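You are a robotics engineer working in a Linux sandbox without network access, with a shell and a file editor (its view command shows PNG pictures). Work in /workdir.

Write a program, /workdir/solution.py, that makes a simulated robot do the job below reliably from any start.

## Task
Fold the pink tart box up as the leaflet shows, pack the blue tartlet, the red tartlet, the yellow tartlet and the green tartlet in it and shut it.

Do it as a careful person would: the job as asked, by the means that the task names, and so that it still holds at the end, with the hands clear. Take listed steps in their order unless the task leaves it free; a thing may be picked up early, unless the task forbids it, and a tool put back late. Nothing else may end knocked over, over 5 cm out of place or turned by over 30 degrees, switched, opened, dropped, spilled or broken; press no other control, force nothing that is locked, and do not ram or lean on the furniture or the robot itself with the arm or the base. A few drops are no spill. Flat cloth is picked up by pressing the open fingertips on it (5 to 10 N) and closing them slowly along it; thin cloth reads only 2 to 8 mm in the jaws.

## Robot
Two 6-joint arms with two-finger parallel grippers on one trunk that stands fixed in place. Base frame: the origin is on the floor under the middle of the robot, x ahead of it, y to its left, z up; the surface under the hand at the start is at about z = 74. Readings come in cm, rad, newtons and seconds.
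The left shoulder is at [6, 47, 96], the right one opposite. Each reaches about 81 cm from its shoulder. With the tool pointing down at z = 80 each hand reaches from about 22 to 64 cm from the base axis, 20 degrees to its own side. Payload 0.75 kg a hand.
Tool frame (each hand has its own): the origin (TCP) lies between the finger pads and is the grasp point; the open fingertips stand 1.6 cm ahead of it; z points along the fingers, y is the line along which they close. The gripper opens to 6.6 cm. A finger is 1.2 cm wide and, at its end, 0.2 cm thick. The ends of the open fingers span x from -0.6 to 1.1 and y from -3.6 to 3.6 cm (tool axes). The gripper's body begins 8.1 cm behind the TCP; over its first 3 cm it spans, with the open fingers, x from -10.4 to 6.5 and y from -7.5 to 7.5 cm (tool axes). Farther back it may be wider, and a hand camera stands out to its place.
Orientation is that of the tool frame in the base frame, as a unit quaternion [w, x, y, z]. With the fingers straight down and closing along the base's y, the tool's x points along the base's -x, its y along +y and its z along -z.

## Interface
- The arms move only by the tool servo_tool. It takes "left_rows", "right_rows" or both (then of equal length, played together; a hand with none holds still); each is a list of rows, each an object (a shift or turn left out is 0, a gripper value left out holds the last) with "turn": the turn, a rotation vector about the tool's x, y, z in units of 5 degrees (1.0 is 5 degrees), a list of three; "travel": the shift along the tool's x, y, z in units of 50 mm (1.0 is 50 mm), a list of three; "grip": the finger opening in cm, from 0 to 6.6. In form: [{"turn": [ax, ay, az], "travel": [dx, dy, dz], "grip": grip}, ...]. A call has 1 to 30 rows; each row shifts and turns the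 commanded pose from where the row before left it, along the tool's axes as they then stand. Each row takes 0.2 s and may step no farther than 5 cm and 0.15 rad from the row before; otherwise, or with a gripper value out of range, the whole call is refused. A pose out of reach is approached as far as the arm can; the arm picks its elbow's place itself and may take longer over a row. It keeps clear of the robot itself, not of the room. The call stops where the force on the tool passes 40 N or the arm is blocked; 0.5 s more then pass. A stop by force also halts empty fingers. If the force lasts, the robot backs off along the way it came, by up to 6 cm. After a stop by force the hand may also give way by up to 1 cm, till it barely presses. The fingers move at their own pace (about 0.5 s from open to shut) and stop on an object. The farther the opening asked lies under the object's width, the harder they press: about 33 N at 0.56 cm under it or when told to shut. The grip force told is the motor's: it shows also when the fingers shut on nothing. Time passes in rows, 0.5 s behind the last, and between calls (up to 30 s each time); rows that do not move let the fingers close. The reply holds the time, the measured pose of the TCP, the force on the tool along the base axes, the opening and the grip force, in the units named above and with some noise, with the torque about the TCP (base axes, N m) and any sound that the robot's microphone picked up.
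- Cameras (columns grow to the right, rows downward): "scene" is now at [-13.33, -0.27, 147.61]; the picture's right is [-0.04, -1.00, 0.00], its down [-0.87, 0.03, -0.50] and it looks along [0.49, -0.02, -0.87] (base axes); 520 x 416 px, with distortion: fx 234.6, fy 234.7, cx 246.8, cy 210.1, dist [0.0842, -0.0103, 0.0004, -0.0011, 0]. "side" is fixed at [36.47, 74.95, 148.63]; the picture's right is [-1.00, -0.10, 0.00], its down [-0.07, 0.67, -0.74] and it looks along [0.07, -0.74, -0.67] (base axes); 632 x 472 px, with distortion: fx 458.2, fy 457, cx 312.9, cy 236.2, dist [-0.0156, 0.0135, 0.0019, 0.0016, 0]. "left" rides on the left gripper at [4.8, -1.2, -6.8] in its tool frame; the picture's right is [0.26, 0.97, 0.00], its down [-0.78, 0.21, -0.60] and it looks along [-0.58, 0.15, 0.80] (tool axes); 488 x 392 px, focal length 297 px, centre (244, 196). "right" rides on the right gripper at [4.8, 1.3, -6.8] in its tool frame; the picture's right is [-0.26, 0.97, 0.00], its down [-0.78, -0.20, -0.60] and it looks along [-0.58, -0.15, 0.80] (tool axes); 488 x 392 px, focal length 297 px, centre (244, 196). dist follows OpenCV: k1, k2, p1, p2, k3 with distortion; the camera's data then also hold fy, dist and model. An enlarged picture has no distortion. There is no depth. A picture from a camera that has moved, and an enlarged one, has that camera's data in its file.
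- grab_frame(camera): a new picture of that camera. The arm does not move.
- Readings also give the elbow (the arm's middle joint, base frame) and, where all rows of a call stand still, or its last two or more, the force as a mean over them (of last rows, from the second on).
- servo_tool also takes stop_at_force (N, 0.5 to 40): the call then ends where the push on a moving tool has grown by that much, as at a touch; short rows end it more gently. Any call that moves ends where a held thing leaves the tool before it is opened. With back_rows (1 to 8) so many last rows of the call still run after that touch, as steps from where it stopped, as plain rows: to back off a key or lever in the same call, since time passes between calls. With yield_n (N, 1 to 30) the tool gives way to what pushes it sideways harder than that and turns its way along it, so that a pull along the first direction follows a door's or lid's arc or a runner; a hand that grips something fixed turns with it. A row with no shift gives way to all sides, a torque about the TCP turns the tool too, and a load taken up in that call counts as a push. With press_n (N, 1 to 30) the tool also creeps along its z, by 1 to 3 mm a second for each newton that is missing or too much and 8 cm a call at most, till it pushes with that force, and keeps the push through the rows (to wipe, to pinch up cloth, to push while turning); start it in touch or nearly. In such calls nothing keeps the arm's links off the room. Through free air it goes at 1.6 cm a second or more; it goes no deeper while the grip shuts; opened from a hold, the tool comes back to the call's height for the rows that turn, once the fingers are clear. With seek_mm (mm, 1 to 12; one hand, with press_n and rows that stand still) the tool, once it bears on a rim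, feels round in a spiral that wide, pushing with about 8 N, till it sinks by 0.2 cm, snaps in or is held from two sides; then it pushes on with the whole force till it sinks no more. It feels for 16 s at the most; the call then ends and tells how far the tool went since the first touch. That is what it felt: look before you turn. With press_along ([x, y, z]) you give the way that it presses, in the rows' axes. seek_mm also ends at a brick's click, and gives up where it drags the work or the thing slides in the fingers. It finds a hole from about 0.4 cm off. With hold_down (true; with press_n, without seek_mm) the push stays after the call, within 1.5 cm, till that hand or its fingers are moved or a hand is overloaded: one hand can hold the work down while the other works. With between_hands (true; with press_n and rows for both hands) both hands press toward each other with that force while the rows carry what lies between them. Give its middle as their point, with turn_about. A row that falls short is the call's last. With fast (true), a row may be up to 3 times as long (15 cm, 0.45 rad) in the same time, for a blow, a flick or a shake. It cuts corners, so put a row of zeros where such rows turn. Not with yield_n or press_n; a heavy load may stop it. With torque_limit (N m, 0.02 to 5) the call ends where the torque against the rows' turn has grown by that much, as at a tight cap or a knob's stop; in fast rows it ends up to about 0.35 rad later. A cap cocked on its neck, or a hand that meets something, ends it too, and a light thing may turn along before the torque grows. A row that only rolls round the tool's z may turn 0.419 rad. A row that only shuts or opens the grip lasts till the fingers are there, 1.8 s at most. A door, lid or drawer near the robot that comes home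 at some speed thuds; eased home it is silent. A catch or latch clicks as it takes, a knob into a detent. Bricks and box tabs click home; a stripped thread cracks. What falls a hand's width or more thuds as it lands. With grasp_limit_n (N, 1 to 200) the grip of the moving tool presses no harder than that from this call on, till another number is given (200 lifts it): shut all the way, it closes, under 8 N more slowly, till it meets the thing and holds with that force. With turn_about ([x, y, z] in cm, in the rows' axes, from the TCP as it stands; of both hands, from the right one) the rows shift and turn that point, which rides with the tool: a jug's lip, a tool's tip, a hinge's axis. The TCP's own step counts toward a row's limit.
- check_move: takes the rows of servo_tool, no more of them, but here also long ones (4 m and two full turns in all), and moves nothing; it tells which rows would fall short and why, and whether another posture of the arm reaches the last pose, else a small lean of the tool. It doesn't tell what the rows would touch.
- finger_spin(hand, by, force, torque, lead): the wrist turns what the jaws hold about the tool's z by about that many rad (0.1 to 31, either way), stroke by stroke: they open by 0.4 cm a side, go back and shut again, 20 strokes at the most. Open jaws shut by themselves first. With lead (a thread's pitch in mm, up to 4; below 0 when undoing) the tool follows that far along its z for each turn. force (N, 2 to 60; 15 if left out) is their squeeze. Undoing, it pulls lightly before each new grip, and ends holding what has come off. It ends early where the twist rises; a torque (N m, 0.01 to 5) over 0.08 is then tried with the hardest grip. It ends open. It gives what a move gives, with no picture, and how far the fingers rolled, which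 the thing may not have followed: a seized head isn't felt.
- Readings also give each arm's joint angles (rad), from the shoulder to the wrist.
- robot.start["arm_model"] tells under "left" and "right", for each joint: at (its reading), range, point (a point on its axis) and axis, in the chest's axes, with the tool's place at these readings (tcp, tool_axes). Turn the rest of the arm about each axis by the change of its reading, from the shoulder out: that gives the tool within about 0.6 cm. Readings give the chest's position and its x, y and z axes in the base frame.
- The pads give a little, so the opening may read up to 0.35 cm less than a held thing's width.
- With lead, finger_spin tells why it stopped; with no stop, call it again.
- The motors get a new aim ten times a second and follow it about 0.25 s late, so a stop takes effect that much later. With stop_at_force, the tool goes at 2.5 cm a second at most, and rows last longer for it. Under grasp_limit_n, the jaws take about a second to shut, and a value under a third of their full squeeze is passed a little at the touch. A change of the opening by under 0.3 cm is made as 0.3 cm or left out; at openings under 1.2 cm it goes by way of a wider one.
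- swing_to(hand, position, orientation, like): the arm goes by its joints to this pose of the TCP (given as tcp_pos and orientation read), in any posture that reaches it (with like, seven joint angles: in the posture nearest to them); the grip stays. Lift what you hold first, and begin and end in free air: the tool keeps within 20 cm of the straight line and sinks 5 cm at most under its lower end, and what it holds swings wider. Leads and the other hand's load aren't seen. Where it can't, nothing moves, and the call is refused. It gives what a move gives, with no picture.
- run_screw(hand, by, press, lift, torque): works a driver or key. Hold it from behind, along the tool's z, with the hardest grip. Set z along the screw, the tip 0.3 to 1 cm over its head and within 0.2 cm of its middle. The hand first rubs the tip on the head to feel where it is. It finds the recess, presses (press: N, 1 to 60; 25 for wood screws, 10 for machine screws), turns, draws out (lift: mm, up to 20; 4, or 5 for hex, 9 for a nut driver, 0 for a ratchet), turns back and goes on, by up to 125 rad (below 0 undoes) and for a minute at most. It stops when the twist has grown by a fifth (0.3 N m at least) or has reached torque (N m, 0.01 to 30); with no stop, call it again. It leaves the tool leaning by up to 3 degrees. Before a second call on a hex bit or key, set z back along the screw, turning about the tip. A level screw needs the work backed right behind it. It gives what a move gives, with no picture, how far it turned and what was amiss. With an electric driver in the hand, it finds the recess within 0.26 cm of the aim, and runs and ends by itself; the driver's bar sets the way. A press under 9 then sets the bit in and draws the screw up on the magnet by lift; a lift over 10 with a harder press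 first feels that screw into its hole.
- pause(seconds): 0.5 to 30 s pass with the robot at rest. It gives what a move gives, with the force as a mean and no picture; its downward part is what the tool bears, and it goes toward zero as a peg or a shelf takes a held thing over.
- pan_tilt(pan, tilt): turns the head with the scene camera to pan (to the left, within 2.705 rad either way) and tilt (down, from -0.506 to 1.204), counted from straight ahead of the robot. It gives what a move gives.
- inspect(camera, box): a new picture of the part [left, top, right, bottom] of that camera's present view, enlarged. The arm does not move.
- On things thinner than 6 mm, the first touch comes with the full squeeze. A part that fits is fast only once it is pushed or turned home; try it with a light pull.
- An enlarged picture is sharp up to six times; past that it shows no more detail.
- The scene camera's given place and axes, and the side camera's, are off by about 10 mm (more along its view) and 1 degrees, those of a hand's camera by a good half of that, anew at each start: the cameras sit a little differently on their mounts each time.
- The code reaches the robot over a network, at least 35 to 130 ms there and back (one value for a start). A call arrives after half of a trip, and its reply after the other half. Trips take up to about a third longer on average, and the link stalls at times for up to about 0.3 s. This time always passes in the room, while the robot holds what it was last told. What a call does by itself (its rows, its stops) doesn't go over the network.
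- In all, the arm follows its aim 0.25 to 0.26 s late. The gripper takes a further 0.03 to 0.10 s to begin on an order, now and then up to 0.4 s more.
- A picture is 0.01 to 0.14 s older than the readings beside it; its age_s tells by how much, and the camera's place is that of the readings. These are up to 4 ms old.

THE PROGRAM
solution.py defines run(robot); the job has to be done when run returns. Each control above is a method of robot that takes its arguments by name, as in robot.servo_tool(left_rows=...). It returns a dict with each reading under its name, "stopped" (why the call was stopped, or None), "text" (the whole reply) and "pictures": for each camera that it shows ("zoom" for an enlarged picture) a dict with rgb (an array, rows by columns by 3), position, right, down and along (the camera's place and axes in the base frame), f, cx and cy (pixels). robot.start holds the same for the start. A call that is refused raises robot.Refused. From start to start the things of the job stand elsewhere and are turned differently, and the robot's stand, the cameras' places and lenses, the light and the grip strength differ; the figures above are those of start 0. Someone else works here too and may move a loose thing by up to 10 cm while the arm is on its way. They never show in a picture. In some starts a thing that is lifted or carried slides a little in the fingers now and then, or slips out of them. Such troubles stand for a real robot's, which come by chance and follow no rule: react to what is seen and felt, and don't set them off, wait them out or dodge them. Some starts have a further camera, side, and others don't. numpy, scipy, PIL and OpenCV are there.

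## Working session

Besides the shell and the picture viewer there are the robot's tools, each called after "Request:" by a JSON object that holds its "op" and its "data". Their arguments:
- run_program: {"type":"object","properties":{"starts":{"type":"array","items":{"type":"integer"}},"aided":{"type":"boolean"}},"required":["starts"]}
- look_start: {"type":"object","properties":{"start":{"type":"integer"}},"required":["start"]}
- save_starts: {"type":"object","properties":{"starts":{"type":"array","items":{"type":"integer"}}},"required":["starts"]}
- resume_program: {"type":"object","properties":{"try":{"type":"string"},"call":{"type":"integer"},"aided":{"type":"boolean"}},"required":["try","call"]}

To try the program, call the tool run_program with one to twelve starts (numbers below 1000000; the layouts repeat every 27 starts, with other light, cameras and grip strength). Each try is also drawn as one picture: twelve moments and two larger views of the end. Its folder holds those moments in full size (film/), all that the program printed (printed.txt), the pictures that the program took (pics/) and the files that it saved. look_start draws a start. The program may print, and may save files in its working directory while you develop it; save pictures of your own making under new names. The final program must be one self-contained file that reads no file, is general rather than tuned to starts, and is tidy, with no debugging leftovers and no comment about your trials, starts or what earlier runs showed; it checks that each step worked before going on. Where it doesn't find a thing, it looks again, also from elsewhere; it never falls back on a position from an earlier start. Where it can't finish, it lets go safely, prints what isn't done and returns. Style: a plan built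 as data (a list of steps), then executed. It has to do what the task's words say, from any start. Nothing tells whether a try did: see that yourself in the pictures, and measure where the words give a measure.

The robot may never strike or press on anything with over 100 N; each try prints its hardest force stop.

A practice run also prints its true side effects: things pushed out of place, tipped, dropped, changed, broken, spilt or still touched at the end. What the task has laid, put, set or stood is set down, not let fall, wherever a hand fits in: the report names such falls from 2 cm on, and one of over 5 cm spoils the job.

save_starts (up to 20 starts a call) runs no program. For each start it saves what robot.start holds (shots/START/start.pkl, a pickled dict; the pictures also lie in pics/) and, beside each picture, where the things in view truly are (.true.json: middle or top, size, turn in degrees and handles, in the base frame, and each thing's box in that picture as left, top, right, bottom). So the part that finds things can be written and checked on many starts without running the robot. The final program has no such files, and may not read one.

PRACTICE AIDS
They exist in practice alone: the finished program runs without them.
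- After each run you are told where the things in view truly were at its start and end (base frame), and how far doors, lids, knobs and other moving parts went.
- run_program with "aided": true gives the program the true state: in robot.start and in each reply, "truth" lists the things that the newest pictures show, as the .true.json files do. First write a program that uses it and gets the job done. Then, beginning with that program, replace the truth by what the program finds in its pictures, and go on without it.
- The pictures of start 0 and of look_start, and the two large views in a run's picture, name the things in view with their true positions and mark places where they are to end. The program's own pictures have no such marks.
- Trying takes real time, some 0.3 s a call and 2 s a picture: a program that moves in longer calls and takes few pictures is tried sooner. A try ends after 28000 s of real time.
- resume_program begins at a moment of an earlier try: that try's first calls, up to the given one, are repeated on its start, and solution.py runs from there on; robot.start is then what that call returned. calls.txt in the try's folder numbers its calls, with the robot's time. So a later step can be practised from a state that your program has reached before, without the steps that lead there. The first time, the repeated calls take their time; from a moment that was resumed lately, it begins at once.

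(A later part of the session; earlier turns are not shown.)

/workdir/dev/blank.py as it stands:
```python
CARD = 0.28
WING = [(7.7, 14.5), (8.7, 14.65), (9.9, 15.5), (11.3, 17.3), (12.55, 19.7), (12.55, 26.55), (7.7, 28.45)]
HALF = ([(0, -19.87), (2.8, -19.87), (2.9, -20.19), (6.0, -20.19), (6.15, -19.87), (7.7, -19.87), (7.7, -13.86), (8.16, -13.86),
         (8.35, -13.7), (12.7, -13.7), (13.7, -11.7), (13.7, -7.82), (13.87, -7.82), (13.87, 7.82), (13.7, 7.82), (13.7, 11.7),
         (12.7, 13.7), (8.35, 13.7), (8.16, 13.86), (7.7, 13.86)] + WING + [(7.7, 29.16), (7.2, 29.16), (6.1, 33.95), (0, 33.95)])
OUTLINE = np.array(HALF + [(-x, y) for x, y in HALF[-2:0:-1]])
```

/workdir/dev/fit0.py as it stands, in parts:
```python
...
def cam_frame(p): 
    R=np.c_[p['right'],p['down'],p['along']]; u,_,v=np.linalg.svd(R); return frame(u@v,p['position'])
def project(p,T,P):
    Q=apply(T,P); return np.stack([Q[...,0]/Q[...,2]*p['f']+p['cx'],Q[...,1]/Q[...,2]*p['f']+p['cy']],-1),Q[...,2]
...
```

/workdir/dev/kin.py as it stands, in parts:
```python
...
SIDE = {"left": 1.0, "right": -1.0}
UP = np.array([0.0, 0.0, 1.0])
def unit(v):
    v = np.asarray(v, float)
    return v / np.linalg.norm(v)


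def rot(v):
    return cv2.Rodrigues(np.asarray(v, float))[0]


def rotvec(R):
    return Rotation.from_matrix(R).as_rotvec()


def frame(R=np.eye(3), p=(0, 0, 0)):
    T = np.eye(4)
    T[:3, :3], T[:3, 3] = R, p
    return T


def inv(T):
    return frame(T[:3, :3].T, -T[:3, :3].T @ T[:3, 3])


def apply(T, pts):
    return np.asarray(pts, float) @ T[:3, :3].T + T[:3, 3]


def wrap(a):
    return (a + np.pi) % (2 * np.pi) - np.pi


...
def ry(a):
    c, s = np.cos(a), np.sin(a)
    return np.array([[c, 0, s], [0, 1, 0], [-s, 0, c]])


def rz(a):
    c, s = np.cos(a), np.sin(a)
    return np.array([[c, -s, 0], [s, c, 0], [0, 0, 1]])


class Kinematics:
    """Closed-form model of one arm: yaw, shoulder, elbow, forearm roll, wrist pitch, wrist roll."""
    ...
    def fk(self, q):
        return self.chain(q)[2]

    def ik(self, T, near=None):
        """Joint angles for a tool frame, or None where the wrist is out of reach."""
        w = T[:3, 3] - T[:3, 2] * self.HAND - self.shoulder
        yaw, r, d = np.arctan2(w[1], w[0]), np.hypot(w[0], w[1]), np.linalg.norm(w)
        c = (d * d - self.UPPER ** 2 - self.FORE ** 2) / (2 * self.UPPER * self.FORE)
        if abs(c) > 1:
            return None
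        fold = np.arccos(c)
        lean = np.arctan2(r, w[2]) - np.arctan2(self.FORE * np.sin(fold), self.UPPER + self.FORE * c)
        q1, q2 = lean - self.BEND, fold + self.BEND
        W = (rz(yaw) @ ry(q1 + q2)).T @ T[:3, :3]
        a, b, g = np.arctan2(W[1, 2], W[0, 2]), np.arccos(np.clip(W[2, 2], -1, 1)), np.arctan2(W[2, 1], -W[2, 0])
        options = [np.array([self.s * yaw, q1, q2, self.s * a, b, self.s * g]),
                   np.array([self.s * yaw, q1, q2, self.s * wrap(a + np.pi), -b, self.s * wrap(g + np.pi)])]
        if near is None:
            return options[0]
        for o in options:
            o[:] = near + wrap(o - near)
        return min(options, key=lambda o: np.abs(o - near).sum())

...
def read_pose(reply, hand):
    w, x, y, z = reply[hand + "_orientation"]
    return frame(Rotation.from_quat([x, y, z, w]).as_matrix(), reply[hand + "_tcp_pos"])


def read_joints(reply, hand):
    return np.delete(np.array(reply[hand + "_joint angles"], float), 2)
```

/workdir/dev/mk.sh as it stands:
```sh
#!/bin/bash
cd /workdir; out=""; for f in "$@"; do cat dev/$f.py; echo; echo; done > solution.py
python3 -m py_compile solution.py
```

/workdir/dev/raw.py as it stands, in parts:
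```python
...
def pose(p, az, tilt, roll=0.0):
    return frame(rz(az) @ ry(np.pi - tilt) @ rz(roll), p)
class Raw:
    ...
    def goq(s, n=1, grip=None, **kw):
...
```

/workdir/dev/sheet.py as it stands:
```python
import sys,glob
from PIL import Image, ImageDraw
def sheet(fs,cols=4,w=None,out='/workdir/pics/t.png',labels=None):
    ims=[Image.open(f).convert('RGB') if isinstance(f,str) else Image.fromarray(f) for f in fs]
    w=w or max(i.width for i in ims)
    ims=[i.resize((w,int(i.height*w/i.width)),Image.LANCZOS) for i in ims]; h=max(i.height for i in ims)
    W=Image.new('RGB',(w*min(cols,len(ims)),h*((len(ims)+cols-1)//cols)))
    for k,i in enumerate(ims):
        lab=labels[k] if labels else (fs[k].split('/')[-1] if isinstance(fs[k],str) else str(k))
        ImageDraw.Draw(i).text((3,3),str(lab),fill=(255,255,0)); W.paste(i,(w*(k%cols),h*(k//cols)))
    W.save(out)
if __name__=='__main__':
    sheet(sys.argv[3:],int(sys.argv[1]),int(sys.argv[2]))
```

```bash
cd /workdir && cat > dev/e2.py <<'E'
def run(robot):
    a=Raw(robot); K=a.K
    def z(cam,P,half):
        p=robot.grab_frame(camera=cam)['pictures'][cam] if cam not in Z else Z[cam]; Z[cam]=p
        uv,_=project(p,inv(cam_frame(p)),np.array(P,float)); u,v=uv
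        if cam=='scene':
            d=np.hypot(u-p['cx'],v-p['cy'])/p['f']; k=1+p['dist'][0]*d*d; u=p['cx']+(u-p['cx'])*k; v=p['cy']+(v-p['cy'])*k
        return robot.inspect(camera=cam,box=[int(u-half*1.25),int(v-half),int(u+half*1.25),int(v+half)])['pictures']['zoom']
    Z={}; log=[]
    a.goq(left=K['left'].ik(pose([30,35,100],0,0)))
    p=np.array([22,-5,100.]); cam=robot.start['pictures']['scene']['position']; v=unit(p-cam)
    zt=unit(np.cross(v,np.cross([0,1,0],v))); 
    for roll,grip in ((0,6.6),(0,0),(np.pi/2,0),(-np.pi/2,6.6)):
        x=v; y=np.cross(zt,x); R=np.c_[x,y,zt]@rz(roll)
        q=K['right'].ik(frame(R,p),a.q['right']); print(q)
        if np.any(np.abs(q[3:])>3): continue
        a.goq(right=q,grip=grip); r=robot.pause(seconds=1)
        log.append((r,z('scene',p-zt*5,42),robot.grab_frame(camera='right')['pictures']['right']))
    pickle.dump(log,open('log.pkl','wb'))
E
dev/mk.sh kin raw blank fit0 e2
```

```text
(no output)
```

Request:
{"op": "run_program", "data": {"starts": [24]}}

```text
start 24: the program ran to its end; ended at 23 s after 18 calls; force stops 0; side effects: none; picture: runs/007_start24/film.png
truly, at the start (base frame, cm): pink tart box middle [41.1, -7.4, 74.1], turned -7.0 degrees; blue tartlet middle [54.7, 37.9, 75.4], turned -136.0 degrees; pink tart box inside top [41.1, -7.2, 74.3], turned -7.0 degrees; red tartlet middle [31.7, 29.9, 75.4], turned -167.0 degrees; yellow tartlet middle [38.2, -37.0, 75.4], turned 125.0 degrees; green tartlet middle [56.9, -28.3, 75.4], turned -146.0 degrees; pink tart box wall top middle [39.2, -21.5, 74.1], turned to -0.0 degrees (shut 90.0, open 0.0); pink tart box inner wall middle [38.8, -24.6, 74.1], turned to -0.0 degrees (shut 90.0, open 0.0); pink tart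 box front wall middle [39.7, -18.4, 74.1], turned to -0.0 degrees (shut 90.0, open 0.0); pink tart box left front ear middle [28.8, -16.7, 74.1], turned to -0.0 degrees (shut 90.0, open 0.0); pink tart box left lid wing middle [34.1, 15.5, 74.1], turned to 0.0 degrees (shut 90.0, open 0.0); pink tart box left back ear middle [31.6, 4.7, 74.1], turned to 0.0 degrees (shut 90.0, open 0.0); pink tart box right front ear middle [50.6, -19.5, 74.1], turned to -0.0 degrees (shut 90.0, open 0.0); pink tart box lid middle [43.9, 13.9, 74.1], turned to 0.0 degrees (shut 90.0, open 0.0); pink tart box left side middle [30.2, -6.0, 74.1], turned to -0.0 degrees (shut 90.0, open 0.0); pink tart box back wall middle [42.5, 3.5, 74.1], turned to -0.0 degrees (shut 90.0, open 0.0)
truly, at the end (base frame, cm): pink tart box middle [41.1, -7.4, 74.1], turned -7.0 degrees; blue tartlet middle [54.7, 37.9, 75.4], turned -136.0 degrees; pink tart box inside top [41.1, -7.2, 74.3], turned -7.0 degrees; red tartlet middle [31.7, 29.9, 75.4], turned -167.0 degrees; yellow tartlet middle [38.2, -37.0, 75.4], turned 125.0 degrees; green tartlet middle [56.9, -28.3, 75.4], turned -146.0 degrees; pink tart box left side middle [30.2, -6.0, 74.1], turned to -0.0 degrees (shut 90.0, open 0.0); pink tart box left back ear middle [31.6, 4.7, 74.1], turned to 0.0 degrees (shut 90.0, open 0.0); pink tart box left front ear middle [28.8, -16.7, 74.1], turned to -0.0 degrees (shut 90.0, open 0.0); pink tart box lid flap middle [45.2, 23.9, 74.1], turned to 0.0 degrees (shut 90.0, open 0.0); pink tart box left lid wing middle [34.1, 15.5, 74.1], turned to 0.0 degrees (shut 90.0, open 0.0); pink tart box back wall middle [42.5, 3.5, 74.1], turned to -0.0 degrees (shut 90.0, open 0.0); pink tart box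 front wall middle [39.7, -18.4, 74.1], turned to -0.0 degrees (shut 90.0, open 0.0); pink tart box wall top middle [39.2, -21.5, 74.1], turned to -0.0 degrees (shut 90.0, open 0.0); pink tart box lid middle [43.9, 13.9, 74.1], turned to 0.0 degrees (shut 90.0, open 0.0); pink tart box inner wall middle [38.8, -24.6, 74.1], turned to -0.0 degrees (shut 90.0, open 0.0)
truly, parts that move: pink tart box wall top turns from 90 (shut) to 0 (open) degrees: -0 at the start, -0 to -0 on the way, -0 at the end; pink tart box inner wall turns from 90 (shut) to 0 (open) degrees: -0 at the start, -0 to -0 on the way, -0 at the end; pink tart box front wall turns from 90 (shut) to 0 (open) degrees: -0 at the start, -0 to -0 on the way, -0 at the end; pink tart box left front ear turns from 90 (shut) to 0 (open) degrees: -0 at the start, -0 to -0 on the way, -0 at the end; pink tart box left lid wing turns from 90 (shut) to 0 (open) degrees: 0 at the start, 0 to 0 on the way, 0 at the end; pink tart box left back ear turns from 90 (shut) to 0 (open) degrees: 0 at the start, 0 to 0 on the way, 0 at the end; pink tart box right front ear turns from 90 (shut) to 0 (open) degrees: -0 at the start, -0 to -0 on the way, -0 at the end; pink tart box lid turns from 90 (shut) to 0 (open) degrees: 0 at the start, 0 to 0 on the way, 0 at the end
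[ 0.972  0.094  2.406 -0.684 -0.977 -0.241]
[ 0.972  0.094  2.406 -0.684 -0.977 -0.241]
[ 0.972  0.094  2.406 -0.684 -0.977  1.33 ]
[ 0.972  0.094  2.406 -0.684 -0.977 -1.812]
```

```bash
cd /workdir; python3 dev/sheet.py 4 480 runs/007*/pics/*zoom.png $(ls runs/007*/pics/*right.png | tail -n +2)
```

```text
(no output)
```

View /workdir/pics/t.png

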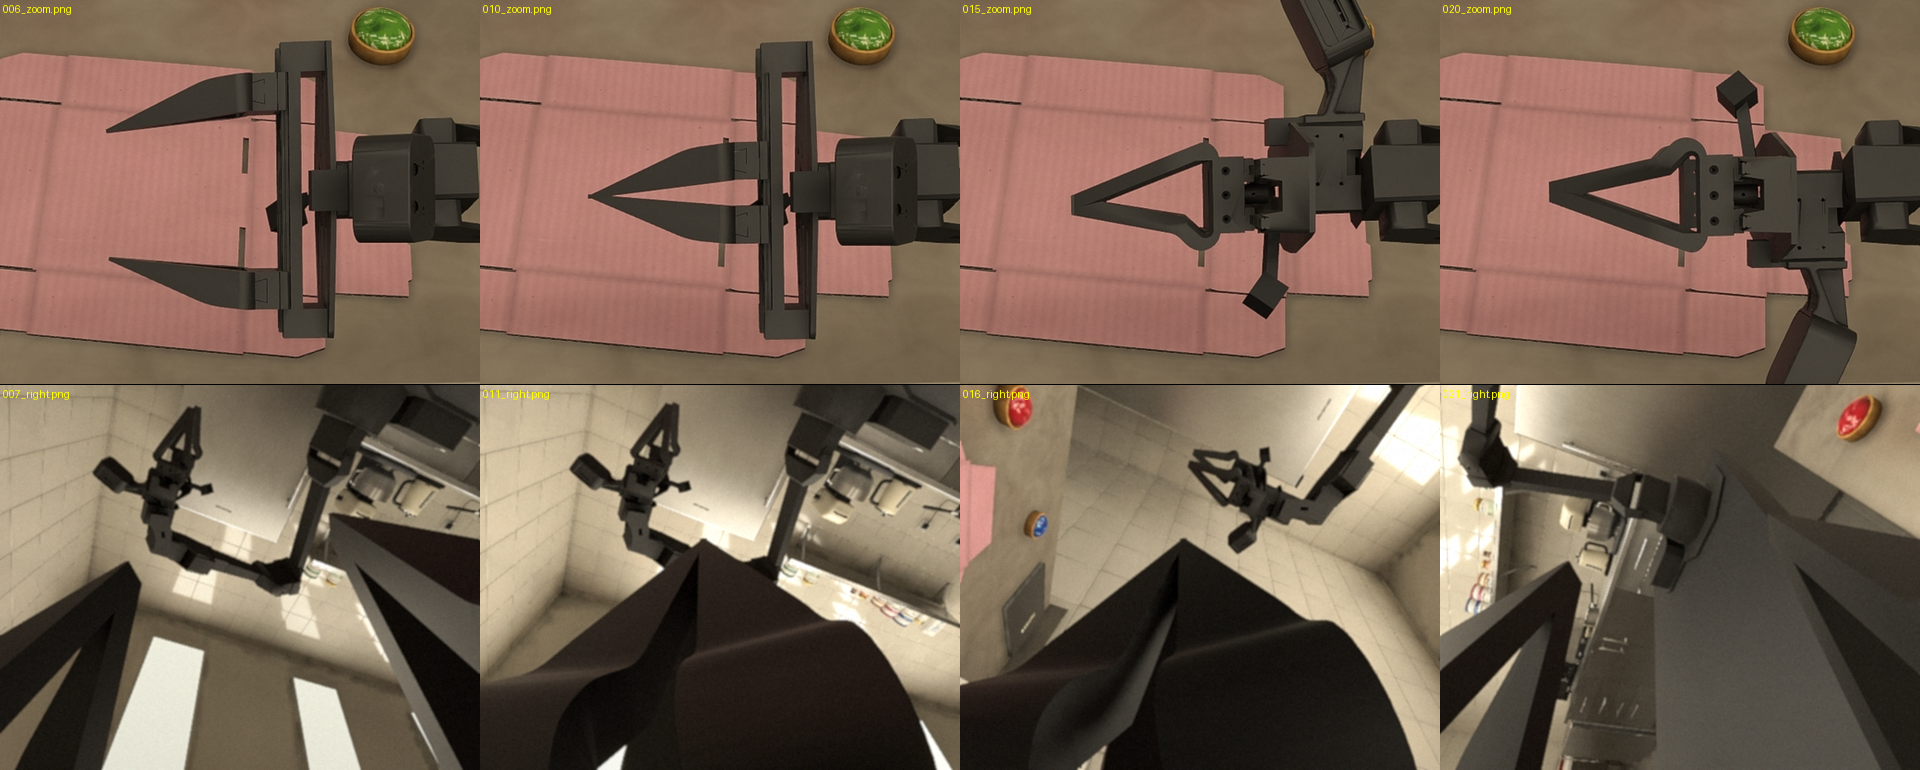

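```bash
cd /workdir
cat > dev/rig.py <<'E'
TABLE = 74.0
TIP = 1.6
OPEN = 6.6


class Failed(Exception):
    """A step that cannot be carried out."""


def delta(x):
    return frame(rot(x[3:]), x[:3])


def blend(A, B, t):
    return frame(A[:3, :3] @ rot(rotvec(A[:3, :3].T @ B[:3, :3]) * t), A[:3, 3] + (B[:3, 3] - A[:3, 3]) * t)


def shifted(T, v):
    return frame(T[:3, :3], T[:3, 3] + v)


class Arm:
    """One arm: its aim, the slack of its joints, and the errors of its readings."""
    SLACK = np.array([0.003, 0.016, 0.008, 0.004, 0.005, 0.003])

    def __init__(self, hand, reply):
        self.hand, self.kin = hand, Kinematics(hand)
        self.offset = np.zeros(6)
        self.mount = np.eye(4)
        self.bias = np.array([0, -0.004, 0, 0, -0.003, 0])
        self.grip = reply[hand + "_gripper_width"]
        self.read(reply)
        self.restart()

    def read(self, reply):
        joints = read_joints(reply, self.hand)
        fine = self.kin.ik(read_pose(reply, self.hand), joints)
        self.q = fine if fine is not None and np.abs(fine - joints).max() < 0.01 else joints
        self.force = np.array(reply[self.hand + "_wrist_force"], float)
        self.width = reply[self.hand + "_gripper_width"]

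    def restart(self):
        self.aim, self.lead = self.q.copy(), np.zeros(6)
        self.command = self.kin.fk(self.q)

    def pose(self):
        return self.kin.fk(self.q + self.offset)

    def goal(self):
        return self.kin.fk(self.aim + self.offset)

    def solve(self, T, near=None):
        q = self.kin.ik(T, (self.aim if near is None else near) + self.offset)
        if q is None:
            return None
        q = q - self.offset
        return q if np.all(q > self.kin.LOW + [.05, .05, .3, .05, .05, .05]) and np.all(q < self.kin.HIGH - 0.05) else None

    def rows(self, path):
        """Servo rows along (joints, grip) points, each joint led by its slack the way that it moves."""
        rows = []
        for q, grip in path:
            self.lead = np.clip(self.lead + 12 * (q - self.aim), -self.SLACK, self.SLACK)
            self.aim, self.grip = q, grip
            command = self.kin.fk(q + self.lead + self.bias)
            step, self.command = inv(self.command) @ command, command
            rows.append({"travel": (step[:3, 3] / 5).tolist(), "turn": (np.degrees(rotvec(step[:3, :3])) / 5).tolist(),
                         "grip": float(np.clip(grip, 0, OPEN))})
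        return rows


class Rig:
    """Both arms, moved in true poses of the base frame."""

    def __init__(self, robot):
        self.robot, self.reply = robot, robot.start
        self.arm = {hand: Arm(hand, robot.start) for hand in SIDE}

    def take(self, reply):
        self.reply = reply
        for arm in self.arm.values():
            arm.read(reply)
        return reply

    def play(self, paths, **options):
        """Runs one list of (joints, grip) for each hand, all of one length."""
        for i in range(0, max(map(len, paths.values())), 30):
            rows = {hand + "_rows": self.arm[hand].rows(path[i:i + 30]) for hand, path in paths.items()}
            reply = self.take(self.robot.servo_tool(**rows, **options))
            if reply["stopped"]:
                print("stopped:", reply["stopped"])
                for hand in paths:
                    self.arm[hand].restart()
                return False
        return True

    def run(self, stages, speed=2.0, joints=False, **options):
        """Goes through stages {hand: pose or (pose, grip)}: on straight lines, or by the joints."""
        hands = [hand for hand in SIDE if any(hand in stage for stage in stages)]
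        paths = {hand: [(self.arm[hand].aim, self.arm[hand].grip)] for hand in hands}
        for stage in stages:
            n = stage.get("rows", 1)
            while True:
                legs = {hand: self.leg(hand, paths[hand][-1], stage.get(hand), n, joints) for hand in hands}
                need = max(self.strain(hand, [paths[hand][-1]] + legs[hand], stage.get("speed", speed)) for hand in hands)
                if need <= 1.001:
                    break
                n = max(n + 1, int(n * need))
                if n > 150:
                    raise Failed("a move passes a singular posture")
            for hand in hands:
                paths[hand] += legs[hand]
        return self.play({hand: path[1:] for hand, path in paths.items()}, **options)

    def leg(self, hand, begin, target, n, joints):
        arm, (q, grip) = self.arm[hand], begin
        target, end_grip = target if isinstance(target, tuple) else (target, grip)
        if target is None:
            return [(q, end_grip)] * n
        start, points = arm.kin.fk(q + arm.offset), []
        end = target if target.ndim == 1 else arm.solve(target, q) if joints else None
        for i in range(1, n + 1):
            q = begin[0] + (end - begin[0]) * i / n if end is not None else arm.solve(blend(start, target, i / n), q)
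            if q is None:
                raise Failed(f"the {hand} arm does not reach {np.round(target[:3, 3])}")
            points.append((q, grip + (end_grip - grip) * i / n))
        return points

    def strain(self, hand, path, speed):
        """The longest step of a path, as a share of what a row may do."""
        poses = [self.arm[hand].kin.fk(q) for q, _ in path]
        steps = [inv(a) @ b for a, b in zip(poses, poses[1:])]
        return max(max(np.linalg.norm(s[:3, 3]) for s in steps) / speed, max(np.linalg.norm(rotvec(s[:3, :3])) for s in steps) / 0.1,
                   np.abs(np.diff([q for q, _ in path], axis=0)).max() / 0.2)

    def move(self, speed=2.0, joints=False, **stage):
        return self.run([stage], speed, joints)

    def settle(self, *hands, within=0.12):
        """Works off what is left between aim and reading, for hands in free air."""
        for _ in range(3):
            off = [h for h in hands if np.linalg.norm(self.arm[h].pose()[:3, 3] - self.arm[h].goal()[:3, 3]) > within]
            if not off:
                return
            for hand in off:
                arm = self.arm[hand]
                miss = arm.aim - arm.q
                lead = np.where(np.abs(miss) > 0.001, np.sign(miss) * arm.SLACK, arm.lead)
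                arm.bias = arm.bias + np.where((lead * arm.lead > 0.5 * arm.SLACK ** 2), np.clip(miss, -0.02, 0.02), 0)
                arm.lead = lead
            self.play({h: [(self.arm[h].aim, self.arm[h].grip)] for h in off})
E
cat > dev/calib.py <<'E'
from scipy.ndimage import map_coordinates
from scipy.optimize import least_squares


def camera_frame(picture):
    u, _, v = np.linalg.svd(np.c_[picture["right"], picture["down"], picture["along"]])
    return frame(u @ v, picture["position"])


def project(picture, T, points):
    """Pixels and depths of points, T taking them into the camera's frame."""
    P = apply(T, points)
    z = np.maximum(P[..., 2], 1e-3)
    return np.stack([P[..., 0] / z * picture["f"] + picture["cx"], P[..., 1] / z * picture["f"] + picture["cy"]], -1), P[..., 2]


def pinkness(rgb):
    f = cv2.GaussianBlur(rgb.astype("f4"), (0, 0), 0.8)
    return (f[..., 0] + f[..., 2]) / 2 - f[..., 1], f.max(-1)


def along_outline(polygon, step=0.5):
    points, normals = [], []
    for a, b in zip(polygon, np.roll(polygon, -1, 0)):
        length = np.linalg.norm(b - a)
        if length >= 0.8:
            n = int(length / step)
            points += list(a + ((np.arange(n) + 0.5) / n)[:, None] * (b - a))
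            normals += [np.array([b[1] - a[1], a[0] - b[0]]) / length] * n
    return np.array(points), np.array(normals)


RIM, RIM_OUT = (np.c_[v, np.full(len(v), z)] for v, z in zip(along_outline(OUTLINE), (CARD, 0)))


def match_rim(picture, T, radius):
    """Points of the flat blank's rim, the pixels where they are seen, and the edge normals there."""
    if "pink" not in picture:
        picture["pink"], bright = pinkness(picture["rgb"])
        picture["dark"] = cv2.dilate(cv2.erode((bright < 55).astype("u1"), np.ones((5, 5))), np.ones((11, 11)))
    uv, depth = project(picture, T, RIM)
    n = project(picture, T, RIM + 0.01 * np.cross(UP, RIM_OUT))[0] - uv
    n = np.c_[n[:, 1], -n[:, 0]] / (np.linalg.norm(n, axis=1)[:, None] + 1e-12)
    n *= np.sign(((project(picture, T, RIM + 0.01 * RIM_OUT)[0] - uv) * n).sum(1))[:, None]
    t = np.arange(-radius - 2, radius + 2.1, 0.5)
    S = uv[:, None] + t[None, :, None] * n[:, None]
    value = map_coordinates(picture["pink"], [S[..., 1], S[..., 0]], order=1, cval=np.nan)
    dark = map_coordinates(picture["dark"], [S[..., 1], S[..., 0]], order=0, cval=1)
    drop, t = value[:, :-8] - value[:, 8:], t[4:-4]
    drop[(dark[:, :-8] > 0) | (dark[:, 8:] > 0) | np.isnan(drop)] = 0
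    drop *= np.exp(-0.5 * (t / radius / 1.2) ** 2)
    k = drop.argmax(1)
    ok = (drop.max(1) > 10) & (depth > 3) & (k > 0) & (k < len(t) - 1)
    w = np.maximum(drop - 0.6 * drop.max(1)[:, None], 0) * (np.abs(np.arange(len(t)) - k[:, None]) < 6)
    seen = uv + ((w * t).sum(1) / (w.sum(1) + 1e-9))[:, None] * n
    return RIM[ok], seen[ok], n[ok]


def rim_error(picture, T, match):
    return ((project(picture, T, match[0])[0] - match[1]) * match[2]).sum(1)


def fit_rim(picture, T, radii=(40, 25, 12, 6, 3)):
    """The blank's frame in the camera's, refined from T, with its match and the count of points that agree."""
    x = np.zeros(6)
    for radius in radii:
        match = match_rim(picture, delta(x) @ T, radius)
        if len(match[0]) < 20:
            return T, match, 0
        x = least_squares(lambda x: np.r_[rim_error(picture, delta(x) @ T, match), x / [2, 2, 2, .1, .1, .1] * radius / 6], x,
                          loss="cauchy", f_scale=max(0.7, radius / 5), x_scale=[1, 1, 1, .03, .03, .03]).x
    T = delta(x) @ T
    return T, match, int((np.abs(rim_error(picture, T, match)) < 0.7).sum())


def flat_frame(x, y, yaw):
    return frame(rz(yaw), [x, y, TABLE])


def hand_picture(rig, hand):
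    arm = rig.arm[hand]
    picture = dict(rig.robot.grab_frame(camera=hand)["pictures"][hand], hand=hand)
    if not hasattr(arm, "camera"):
        arm.camera = inv(read_pose(rig.robot.start, hand)) @ camera_frame(rig.robot.start["pictures"][hand])
    q = arm.kin.ik(camera_frame(picture) @ inv(arm.camera), arm.q)
    picture["q"] = q if q is not None and np.abs(q - arm.q).max() < 0.02 else arm.q
    return picture


def hand_camera(rig, picture):
    arm = rig.arm[picture["hand"]]
    return arm.kin.fk(picture["q"] + arm.offset) @ arm.camera @ arm.mount


def adjust(rig, views, box):
    """Joint offsets, camera mounts and the blank's place that explain all hand views at once."""
    spread = np.r_[np.radians([1.2, 0.5, 0.5, 2.5, 2.5, 2.5]), 0.5, 0.5, 0.8, 0.007, 0.007, 0.007]
    spread = np.r_[spread, spread, 1.5, 1.5, 0.03]

    def use(x):
        for arm, part in zip(rig.arm.values(), (x[:12], x[12:24])):
            arm.offset, arm.mount = part[:6], delta(part[6:])
        return flat_frame(*(np.array(box) + x[24:]))

    def errors(x):
        B = use(x * spread)
        return np.concatenate([rim_error(p, inv(hand_camera(rig, p)) @ B, match) / 2 for p, match in views] + [x])
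    fit = least_squares(errors, np.zeros(27), loss="soft_l1")
    return use(fit.x * spread), 2 * np.median(np.abs(fit.fun[:-27]))


def aim_tool(point, azimuth, tilt, roll=0.0, tip=(0, 0, TIP)):
    """The tool leaning by tilt from straight down toward azimuth, with its point tip at point."""
    R = rz(azimuth) @ ry(np.pi - tilt) @ rz(roll)
    return frame(R, np.asarray(point, float) - R @ tip)


def calibrate(rig, box):
    B, views = flat_frame(*box), []
    middle = apply(B, [0, 7, 0])
    for turn, tilt, roll, distance in ((0, 0.0, 0, 20), (-0.2, 0.5, 0.9, 17), (0.3, 0.45, -0.9, 17), (0, 0.15, 1.5, 15), (0, 0.15, -1.3, 15)):
        stage = {}
        for hand, arm in rig.arm.items():
            for back in np.arange(0, 20, 2.0):
                d = middle - arm.kin.shoulder
                azimuth = np.arctan2(d[1], d[0]) + turn * SIDE[hand]
                T = aim_tool([0, 0, 0], azimuth, tilt, roll * SIDE[hand])
                look = unit(T[:3, :3] @ [-0.4, 0, 0.9])
                T = shifted(T, middle - look * distance - back * unit(d * [1, 1, 0]))
                T[2, 3] = max(T[2, 3], TABLE + 11)
                T[0, 3] = np.clip(T[0, 3], 20, 48)
                T[1, 3] = SIDE[hand] * max(SIDE[hand] * (T[1, 3] - middle[1]), 13) + middle[1]
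                q = arm.solve(T)
                if q is not None and q[2] > 0.6 and q[4] > 0.3:
                    stage[hand] = (q, OPEN)
                    break
        rig.move(speed=3.0, **stage)
        for hand in stage:
            picture = hand_picture(rig, hand)
            _, match, good = fit_rim(picture, inv(hand_camera(rig, picture)) @ B)
            print(hand[0], good, len(match[0]), end="; ")
            if good > 50 and good > 0.75 * len(match[0]):
                views.append((picture, match))
        B, miss = adjust(rig, views, box)
    print("calibrated", miss)
    return B
E
cat > dev/dbg.py <<'E'
import pickle
np.set_printoptions(precision=2,suppress=True,linewidth=200)
def truth_of(r): return {t['name'].replace('pink tart box ','').replace('pink tart ',''):t for t in r.get('truth',[])}
def true_box(r):
    th=truth_of(r); b=th['box']; return (b['centre'][0],b['centre'][1],np.radians(b['yaw']))
def short(n): return ''.join(w[0] for w in n.split()) if n not in('lid','box') else n
def state(r):
    th=truth_of(r); b=th.get('box',{})
    return '%s %s t%s | '%(b.get('centre'),b.get('yaw'),b.get('tilt'))+' '.join('%s=%.0f'%(short(k),t['now']) for k,t in sorted(th.items()) if 'now' in t and abs(t['now'])>.5)
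def zoom(robot,P,half,cam='scene',p=None):
    p=p or robot.start['pictures'].get(cam) or CAMS[cam]
    u,v=project(p,inv(camera_frame(p)),np.array(P,float))[0]; half=half*p['f']/np.linalg.norm(np.array(P)-p['position'])
    H,W=p['rgb'].shape[:2] if 'rgb' in p else p['shape']
    return robot.inspect(camera=cam,box=[int(max(0,u-half*1.25)),int(max(0,v-half)),int(min(W,u+half*1.25)),int(min(H,v+half))])
def sound(r): return ' '.join(l for l in r['text'].split('\n') if any(w in l.lower() for w in('click','thud','sound','heard','crack')))
E
cat > dev/e3.py <<'E'
def run(robot):
    rig=Rig(robot); box=true_box(robot.start)
    B=calibrate(rig,box)
    print('box',box,B[:2,3],np.arctan2(B[1,0],B[0,0]))
    for h,a in rig.arm.items(): print(h,np.degrees(a.offset),a.mount[:3,3],np.degrees(rotvec(a.mount[:3,:3])))
    yaw=np.arctan2(B[1,0],B[0,0]); L,R=rig.arm['left'],rig.arm['right']
    def rep(tag,h,tip=(0,0,TIP),pic=None):
        a=rig.arm[h]; r=zoom(robot,apply(B,pic),14) if pic is not None else None
        print(tag,'aim',apply(inv(B)@a.goal(),tip),'is',apply(inv(B)@a.pose(),tip),'F',B[:3,:3].T@a.force,sound(rig.reply),state(r) if r else '')
    # hold with left
    hold=lambda z:aim_tool(apply(B,[0,6,z]),yaw-1.2,0.6)
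    tip=(0,-3.4,TIP)
    def scoop(x,z,tilt=0.95): return aim_tool(apply(B,[x,-3,z]),yaw+0.0,tilt,np.pi/2,tip)
    T=scoop(-15.5,5)
    if T[2,1]<0: tip=(0,3.4,TIP); T=scoop(-15.5,5)
    print(R.solve(T),L.solve(hold(5)))
    rig.move(joints=True,left=(hold(5),0),right=T)
    rig.move(left=hold(1.5),right=scoop(-15.5,1.5),speed=1); rig.settle('left','right'); rep('l','left'); rep('r','right',tip,[-8,0,2])
    for z in (1,.5,0,-.5,-1,-1.5,-2):
        rig.move(left=hold(z),right=scoop(-15.5,max(z,-.5)),speed=.3); rep('l','left'); rep('r','right',tip)
    for x in (-14.5,-14,-13.5,-13,-12.5):
        rig.move(right=scoop(x,-.3),speed=.3); rep('r','right',tip,[-8,0,2] if x in(-13.5,-12.5) else None)
    for a in (5,10,20,35,50):
        a=np.radians(a); rig.move(right=scoop(-8.16-4.4*np.cos(a),4.4*np.sin(a)),speed=.3); rep('r','right',tip,[-8,0,2])
    pickle.dump((B,rig.arm),open('state.pkl','wb')) if 0 else None
E
dev/mk.sh kin blank rig calib dbg e3
```

```text
(no output)
```

Request:
{"op": "run_program", "data": {"starts": [24], "aided": true}}

```text
start 24: the program crashed; ended at 7 s after 6 calls; force stops 0; side effects: none; picture: runs/008_start24/film.png
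truly, at the start (base frame, cm): pink tart box middle [41.1, -7.4, 74.1], turned -7.0 degrees; blue tartlet middle [54.7, 37.9, 75.4], turned -136.0 degrees; pink tart box inside top [41.1, -7.2, 74.3], turned -7.0 degrees; red tartlet middle [31.7, 29.9, 75.4], turned -167.0 degrees; yellow tartlet middle [38.2, -37.0, 75.4], turned 125.0 degrees; green tartlet middle [56.9, -28.3, 75.4], turned -146.0 degrees; pink tart box wall top middle [39.2, -21.5, 74.1], turned to -0.0 degrees (shut 90.0, open 0.0); pink tart box inner wall middle [38.8, -24.6, 74.1], turned to -0.0 degrees (shut 90.0, open 0.0); pink tart box front wall middle [39.7, -18.4, 74.1], turned to -0.0 degrees (shut 90.0, open 0.0); pink tart box left front ear middle [28.8, -16.7, 74.1], turned to -0.0 degrees (shut 90.0, open 0.0); pink tart box left lid wing middle [34.1, 15.5, 74.1], turned to 0.0 degrees (shut 90.0, open 0.0); pink tart box left back ear middle [31.6, 4.7, 74.1], turned to 0.0 degrees (shut 90.0, open 0.0); pink tart box right front ear middle [50.6, -19.5, 74.1], turned to -0.0 degrees (shut 90.0, open 0.0); pink tart box lid middle [43.9, 13.9, 74.1], turned to 0.0 degrees (shut 90.0, open 0.0); pink tart box left side middle [30.2, -6.0, 74.1], turned to -0.0 degrees (shut 90.0, open 0.0); pink tart box back wall middle [42.5, 3.5, 74.1], turned to -0.0 degrees (shut 90.0, open 0.0)
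truly, at the end (base frame, cm): pink tart box middle [41.1, -7.4, 74.1], turned -7.0 degrees; blue tartlet middle [54.7, 37.9, 75.4], turned -136.0 degrees; pink tart box inside top [41.1, -7.2, 74.3], turned -7.0 degrees; red tartlet middle [31.7, 29.9, 75.4], turned -167.0 degrees; yellow tartlet middle [38.2, -37.0, 75.4], turned 125.0 degrees; green tartlet middle [56.9, -28.3, 75.4], turned -146.0 degrees; pink tart box lid middle [43.9, 13.9, 74.1], turned to 0.0 degrees (shut 90.0, open 0.0); pink tart box front wall middle [39.7, -18.4, 74.1], turned to -0.0 degrees (shut 90.0, open 0.0); pink tart box left lid wing middle [34.1, 15.5, 74.1], turned to 0.0 degrees (shut 90.0, open 0.0); pink tart box wall top middle [39.2, -21.5, 74.1], turned to -0.0 degrees (shut 90.0, open 0.0); pink tart box back wall middle [42.5, 3.5, 74.1], turned to -0.0 degrees (shut 90.0, open 0.0); pink tart box right front ear middle [50.6, -19.5, 74.1], turned to -0.0 degrees (shut 90.0, open 0.0); pink tart box inner wall middle [38.8, -24.6, 74.1], turned to -0.0 degrees (shut 90.0, open 0.0); pink tart box right side middle [52.0, -8.8, 74.1], turned to -0.0 degrees (shut 90.0, open 0.0); pink tart box lid flap middle [45.2, 23.9, 74.1], turned to 0.0 degrees (shut 90.0, open 0.0); pink tart box left back ear middle [31.6, 4.7, 74.1], turned to 0.0 degrees (shut 90.0, open 0.0)
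truly, parts that move: pink tart box wall top turns from 90 (shut) to 0 (open) degrees: -0 at the start, -0 to -0 on the way, -0 at the end; pink tart box inner wall turns from 90 (shut) to 0 (open) degrees: -0 at the start, -0 to -0 on the way, -0 at the end; pink tart box front wall turns from 90 (shut) to 0 (open) degrees: -0 at the start, -0 to -0 on the way, -0 at the end; pink tart box left front ear turns from 90 (shut) to 0 (open) degrees: -0 at the start, -0 to -0 on the way, -0 at the end; pink tart box left lid wing turns from 90 (shut) to 0 (open) degrees: 0 at the start, 0 to 0 on the way, 0 at the end; pink tart box left back ear turns from 90 (shut) to 0 (open) degrees: 0 at the start, 0 to 0 on the way, 0 at the end; pink tart box right front ear turns from 90 (shut) to 0 (open) degrees: -0 at the start, -0 to -0 on the way, -0 at the end; pink tart box lid turns from 90 (shut) to 0 (open) degrees: 0 at the start, 0 to 0 on the way, 0 at the end
l 153 166; r 146 162; l 147 158; r 153 156; Traceback (most recent call last):
  File "<frozen runpy>", line 203, in _run_module_as_main
  File "<frozen runpy>", line 88, in _run_code
  File "solution.py", line 444, in run
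    B=calibrate(rig,box)
  File "solution.py", line 413, in calibrate
    rig.move(speed=3.0, **stage)
    ~~~~~~~~^^^^^^^^^^^^^^^^^^^^
  File "solution.py", line 260, in move
    return self.run([stage], speed, joints)
           ~~~~~~~~^^^^^^^^^^^^^^^^^^^^^^^^
  File "solution.py", line 228, in run
    need = max(self.strain(hand, [paths[hand][-1]] + legs[hand], stage.get("speed", speed)) for hand in hands)
ValueError: max() iterable argument is empty
```

```bash
cd /workdir && cat > dev/stub.py <<'E'
"""kinematic stand-in for the robot: catches crashes and unreachable poses before a real run"""
import sys,pickle,json,runpy,copy,glob,numpy as np,cv2
sys.path.insert(0,'/workdir/dev')
from kin import *
exec(open('/workdir/dev/blank.py').read())
class Refused(Exception): pass
class Stub:
    Refused=Refused
    def __init__(s,n):
        s.start=pickle.load(open(f'/workdir/shots/{n}/start.pkl','rb')); th={}
        for f in glob.glob(f'/workdir/shots/{n}/pics/*.true.json'):
            for t in json.load(open(f))['things']: th[t['name']]=t
        s.start['truth']=list(th.values()); b=th['pink tart box']; s.B=frame(rz(np.radians(b['yaw'])),b['centre'][:2]+[74])
        s.K={h:Kinematics(h) for h in SIDE}; s.cmd={h:read_pose(s.start,h) for h in SIDE}; s.q={h:s.K[h].ik(s.cmd[h],read_joints(s.start,h)) for h in SIDE}
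        s.g={h:6.6 for h in SIDE}; s.t=0; s.n=0; s.pics=0
        s.cam={h:inv(s.cmd[h])@frame(np.c_[tuple(s.start['pictures'][h][k] for k in('right','down','along'))],s.start['pictures'][h]['position']) for h in SIDE}
    def reply(s):
        r={k:v for k,v in s.start.items() if k!='arm_model'}; r['pictures']={}; r['time_s']=s.t; r['text']=''
        for h in SIDE:
            T=s.K[h].fk(s.q[h]); x,y,z,w=Rotation.from_matrix(T[:3,:3]).as_quat()
            r[h+'_tcp_pos']=T[:3,3].tolist(); r[h+'_orientation']=[w,x,y,z]; r[h+'_joint angles']=np.insert(s.q[h],2,0).tolist(); r[h+'_gripper_width']=s.g[h]
        return r
    def servo_tool(s,**kw):
        s.n+=1; L=set()
        for h in SIDE:
            rows=kw.get(h+'_rows')
            if not rows: continue
            assert 1<=len(rows)<=30; L.add(len(rows))
            for row in rows:
                t=np.array(row.get('travel',[0,0,0]))*5; a=np.radians(np.array(row.get('turn',[0,0,0]))*5)
                assert np.linalg.norm(t)<=5 and np.linalg.norm(a)<=.15,(t,a)
                s.cmd[h]=s.cmd[h]@frame(rot(a),t); q=s.K[h].ik(s.cmd[h],s.q[h]); assert q is not None
                e=q-s.q[h]-[0,-.004,0,0,-.003,0]; d=np.array([0.003,0.016,0.008,0.004,0.005,0.003]); s.q[h]=s.q[h]+e-np.clip(e,-d,d); s.g[h]=row.get('grip',s.g[h])
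        assert len(L)==1; s.t+=.6+.2*L.pop()
        return s.reply()
    def pause(s,seconds): s.t+=seconds; return s.reply()
    def pan_tilt(s,pan,tilt): return s.reply()
    def grab_frame(s,camera):
        s.pics+=1; p=dict(s.start['pictures'][camera])
        if camera in SIDE:
            C=s.K[camera].fk(s.q[camera])@s.cam[camera]; p.update(position=C[:3,3],right=C[:3,0],down=C[:3,1],along=C[:3,2])
            v,u=np.mgrid[:392,:488]; d=np.stack([(u-p['cx'])/p['f'],(v-p['cy'])/p['f'],u*0+1],-1)@(inv(s.B)@C)[:3,:3].T; o=(inv(s.B)@C)[:3,3]
            P=o+d*((CARD-o[2])/np.minimum(d[...,2],-1e-3))[...,None]
            tex=np.full((1600,800,3),(130,115,100),'u1'); cv2.fillPoly(tex,[np.round((OUTLINE+[20,40])*20).astype(int)],(200,125,125),cv2.LINE_AA)
            p['rgb']=cv2.remap(tex,((P[...,0]+20)*20).astype('f4'),((P[...,1]+40)*20).astype('f4'),cv2.INTER_LINEAR,borderValue=(130,115,100))
        return {'pictures':{camera:p},'truth':s.start['truth'],'text':''}
    def inspect(s,camera,box):
        s.pics+=1; return {'pictures':{'zoom':dict(s.start['pictures'][camera])},'truth':s.start['truth'],'text':''}
if __name__=='__main__':
    import os; os.makedirs('/tmp/stub',exist_ok=True); os.chdir('/tmp/stub')
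    for n in sys.argv[1:]:
        r=Stub(int(n)); runpy.run_path('/workdir/solution.py')['run'](r); print('== stub',n,'time',round(r.t),'calls',r.n,'pics',r.pics)
E
sed -i 's/        rig.move(speed=3.0, \*\*stage)/        if not stage: print("skip"); continue\n        rig.move(speed=3.0, **stage)/' dev/calib.py; dev/mk.sh kin blank rig calib dbg e3; python3 dev/stub.py 24 2>&1 | cut -c1-200 | head -20
```

```text
l 206 206; r 216 218; l 205 205; r 184 184; skip
l 221 221; r 205 206; l 136 137; r 118 118; calibrated 0.07868970528190755
box (41.1, -7.4, np.float64(-0.12217304763960307)) [41.06 -7.42] -0.12175077110443419
left [ 0.04 -0.02  0.03  0.02 -0.01  0.04] [-0.01 -0.01  0.05] [ 0. -0. -0.]
right [ 0.01 -0.08  0.08  0.01 -0.   -0.01] [ 0.   -0.01  0.06] [0.01 0.01 0.  ]
None [ 0.84  0.74  1.44  0.59  0.48 -0.95]
Traceback (most recent call last):
  File "/workdir/dev/stub.py", line 52, in <module>
    r=Stub(int(n)); runpy.run_path('/workdir/solution.py')['run'](r); print('== stub',n,'time',round(r.t),'calls',r.n,'pics',r.pics)
                    ~~~~~~~~~~~~~~~~~~~~~~~~~~~~~~~~~~~~~~~~~~~~~^^^
  File "/workdir/solution.py", line 459, in run
    rig.move(joints=True,left=(hold(5),0),right=T)
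    ~~~~~~~~^^^^^^^^^^^^^^^^^^^^^^^^^^^^^^^^^^^^^^
  File "/workdir/solution.py", line 260, in move
    return self.run([stage], speed, joints)
           ~~~~~~~~^^^^^^^^^^^^^^^^^^^^^^^^
  File "/workdir/solution.py", line 227, in run
    legs = {hand: self.leg(hand, paths[hand][-1], stage.get(hand), n, joints) for hand in hands}
                  ~~~~~~~~^^^^^^^^^^^^^^^^^^^^^^^^^^^^^^^^^^^^^^^^^^^^^^^^^^^
  File "/workdir/solution.py", line 248, in leg
```

```bash
cd /workdir && python3 - <<'E'
s=open('dev/kin.py').read()
s=s.replace('''        for o in options:
            o[:] = near + wrap(o - near)
        return min(options, key=lambda o: np.abs(o - near).sum())''','''        return min(options, key=lambda o: np.abs(o - near).sum() + 9 * np.any((o < self.LOW - 0.08) | (o > self.HIGH + 0.08)))''')
open('dev/kin.py','w').write(s)
s=open('dev/e3.py').read()
s=s.replace("print(R.solve(T),","print(R.kin.ik(T),R.solve(T),").replace("yaw+0.0,tilt,np.pi/2,tip","yaw+0.4,tilt,-np.pi/2,tip")
open('dev/e3.py','w').write(s)
E
dev/mk.sh kin blank rig calib dbg e3; python3 dev/stub.py 24 2>&1 | cut -c1-200 | sed -n '6,8p;$p'
```

```text
[ 1.44  0.47  2.13 -1.54  0.85  0.88] [ 1.44  0.47  2.13 -1.54  0.85  0.88] [ 0.84  0.74  1.44  0.59  0.48 -0.95]
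l aim [-0.   6.   1.5] is [0.  6.  1.5] F [0.41 0.76 0.3 ]  
r aim [-15.5  -3.    1.5] is [-15.5  -3.    1.5] F [ 0.1   0.01 -0.7 ]  [41.1, -7.4, 74.1] -7.0 t0 | 
== stub 24 time 40 calls 23 pics 16
```

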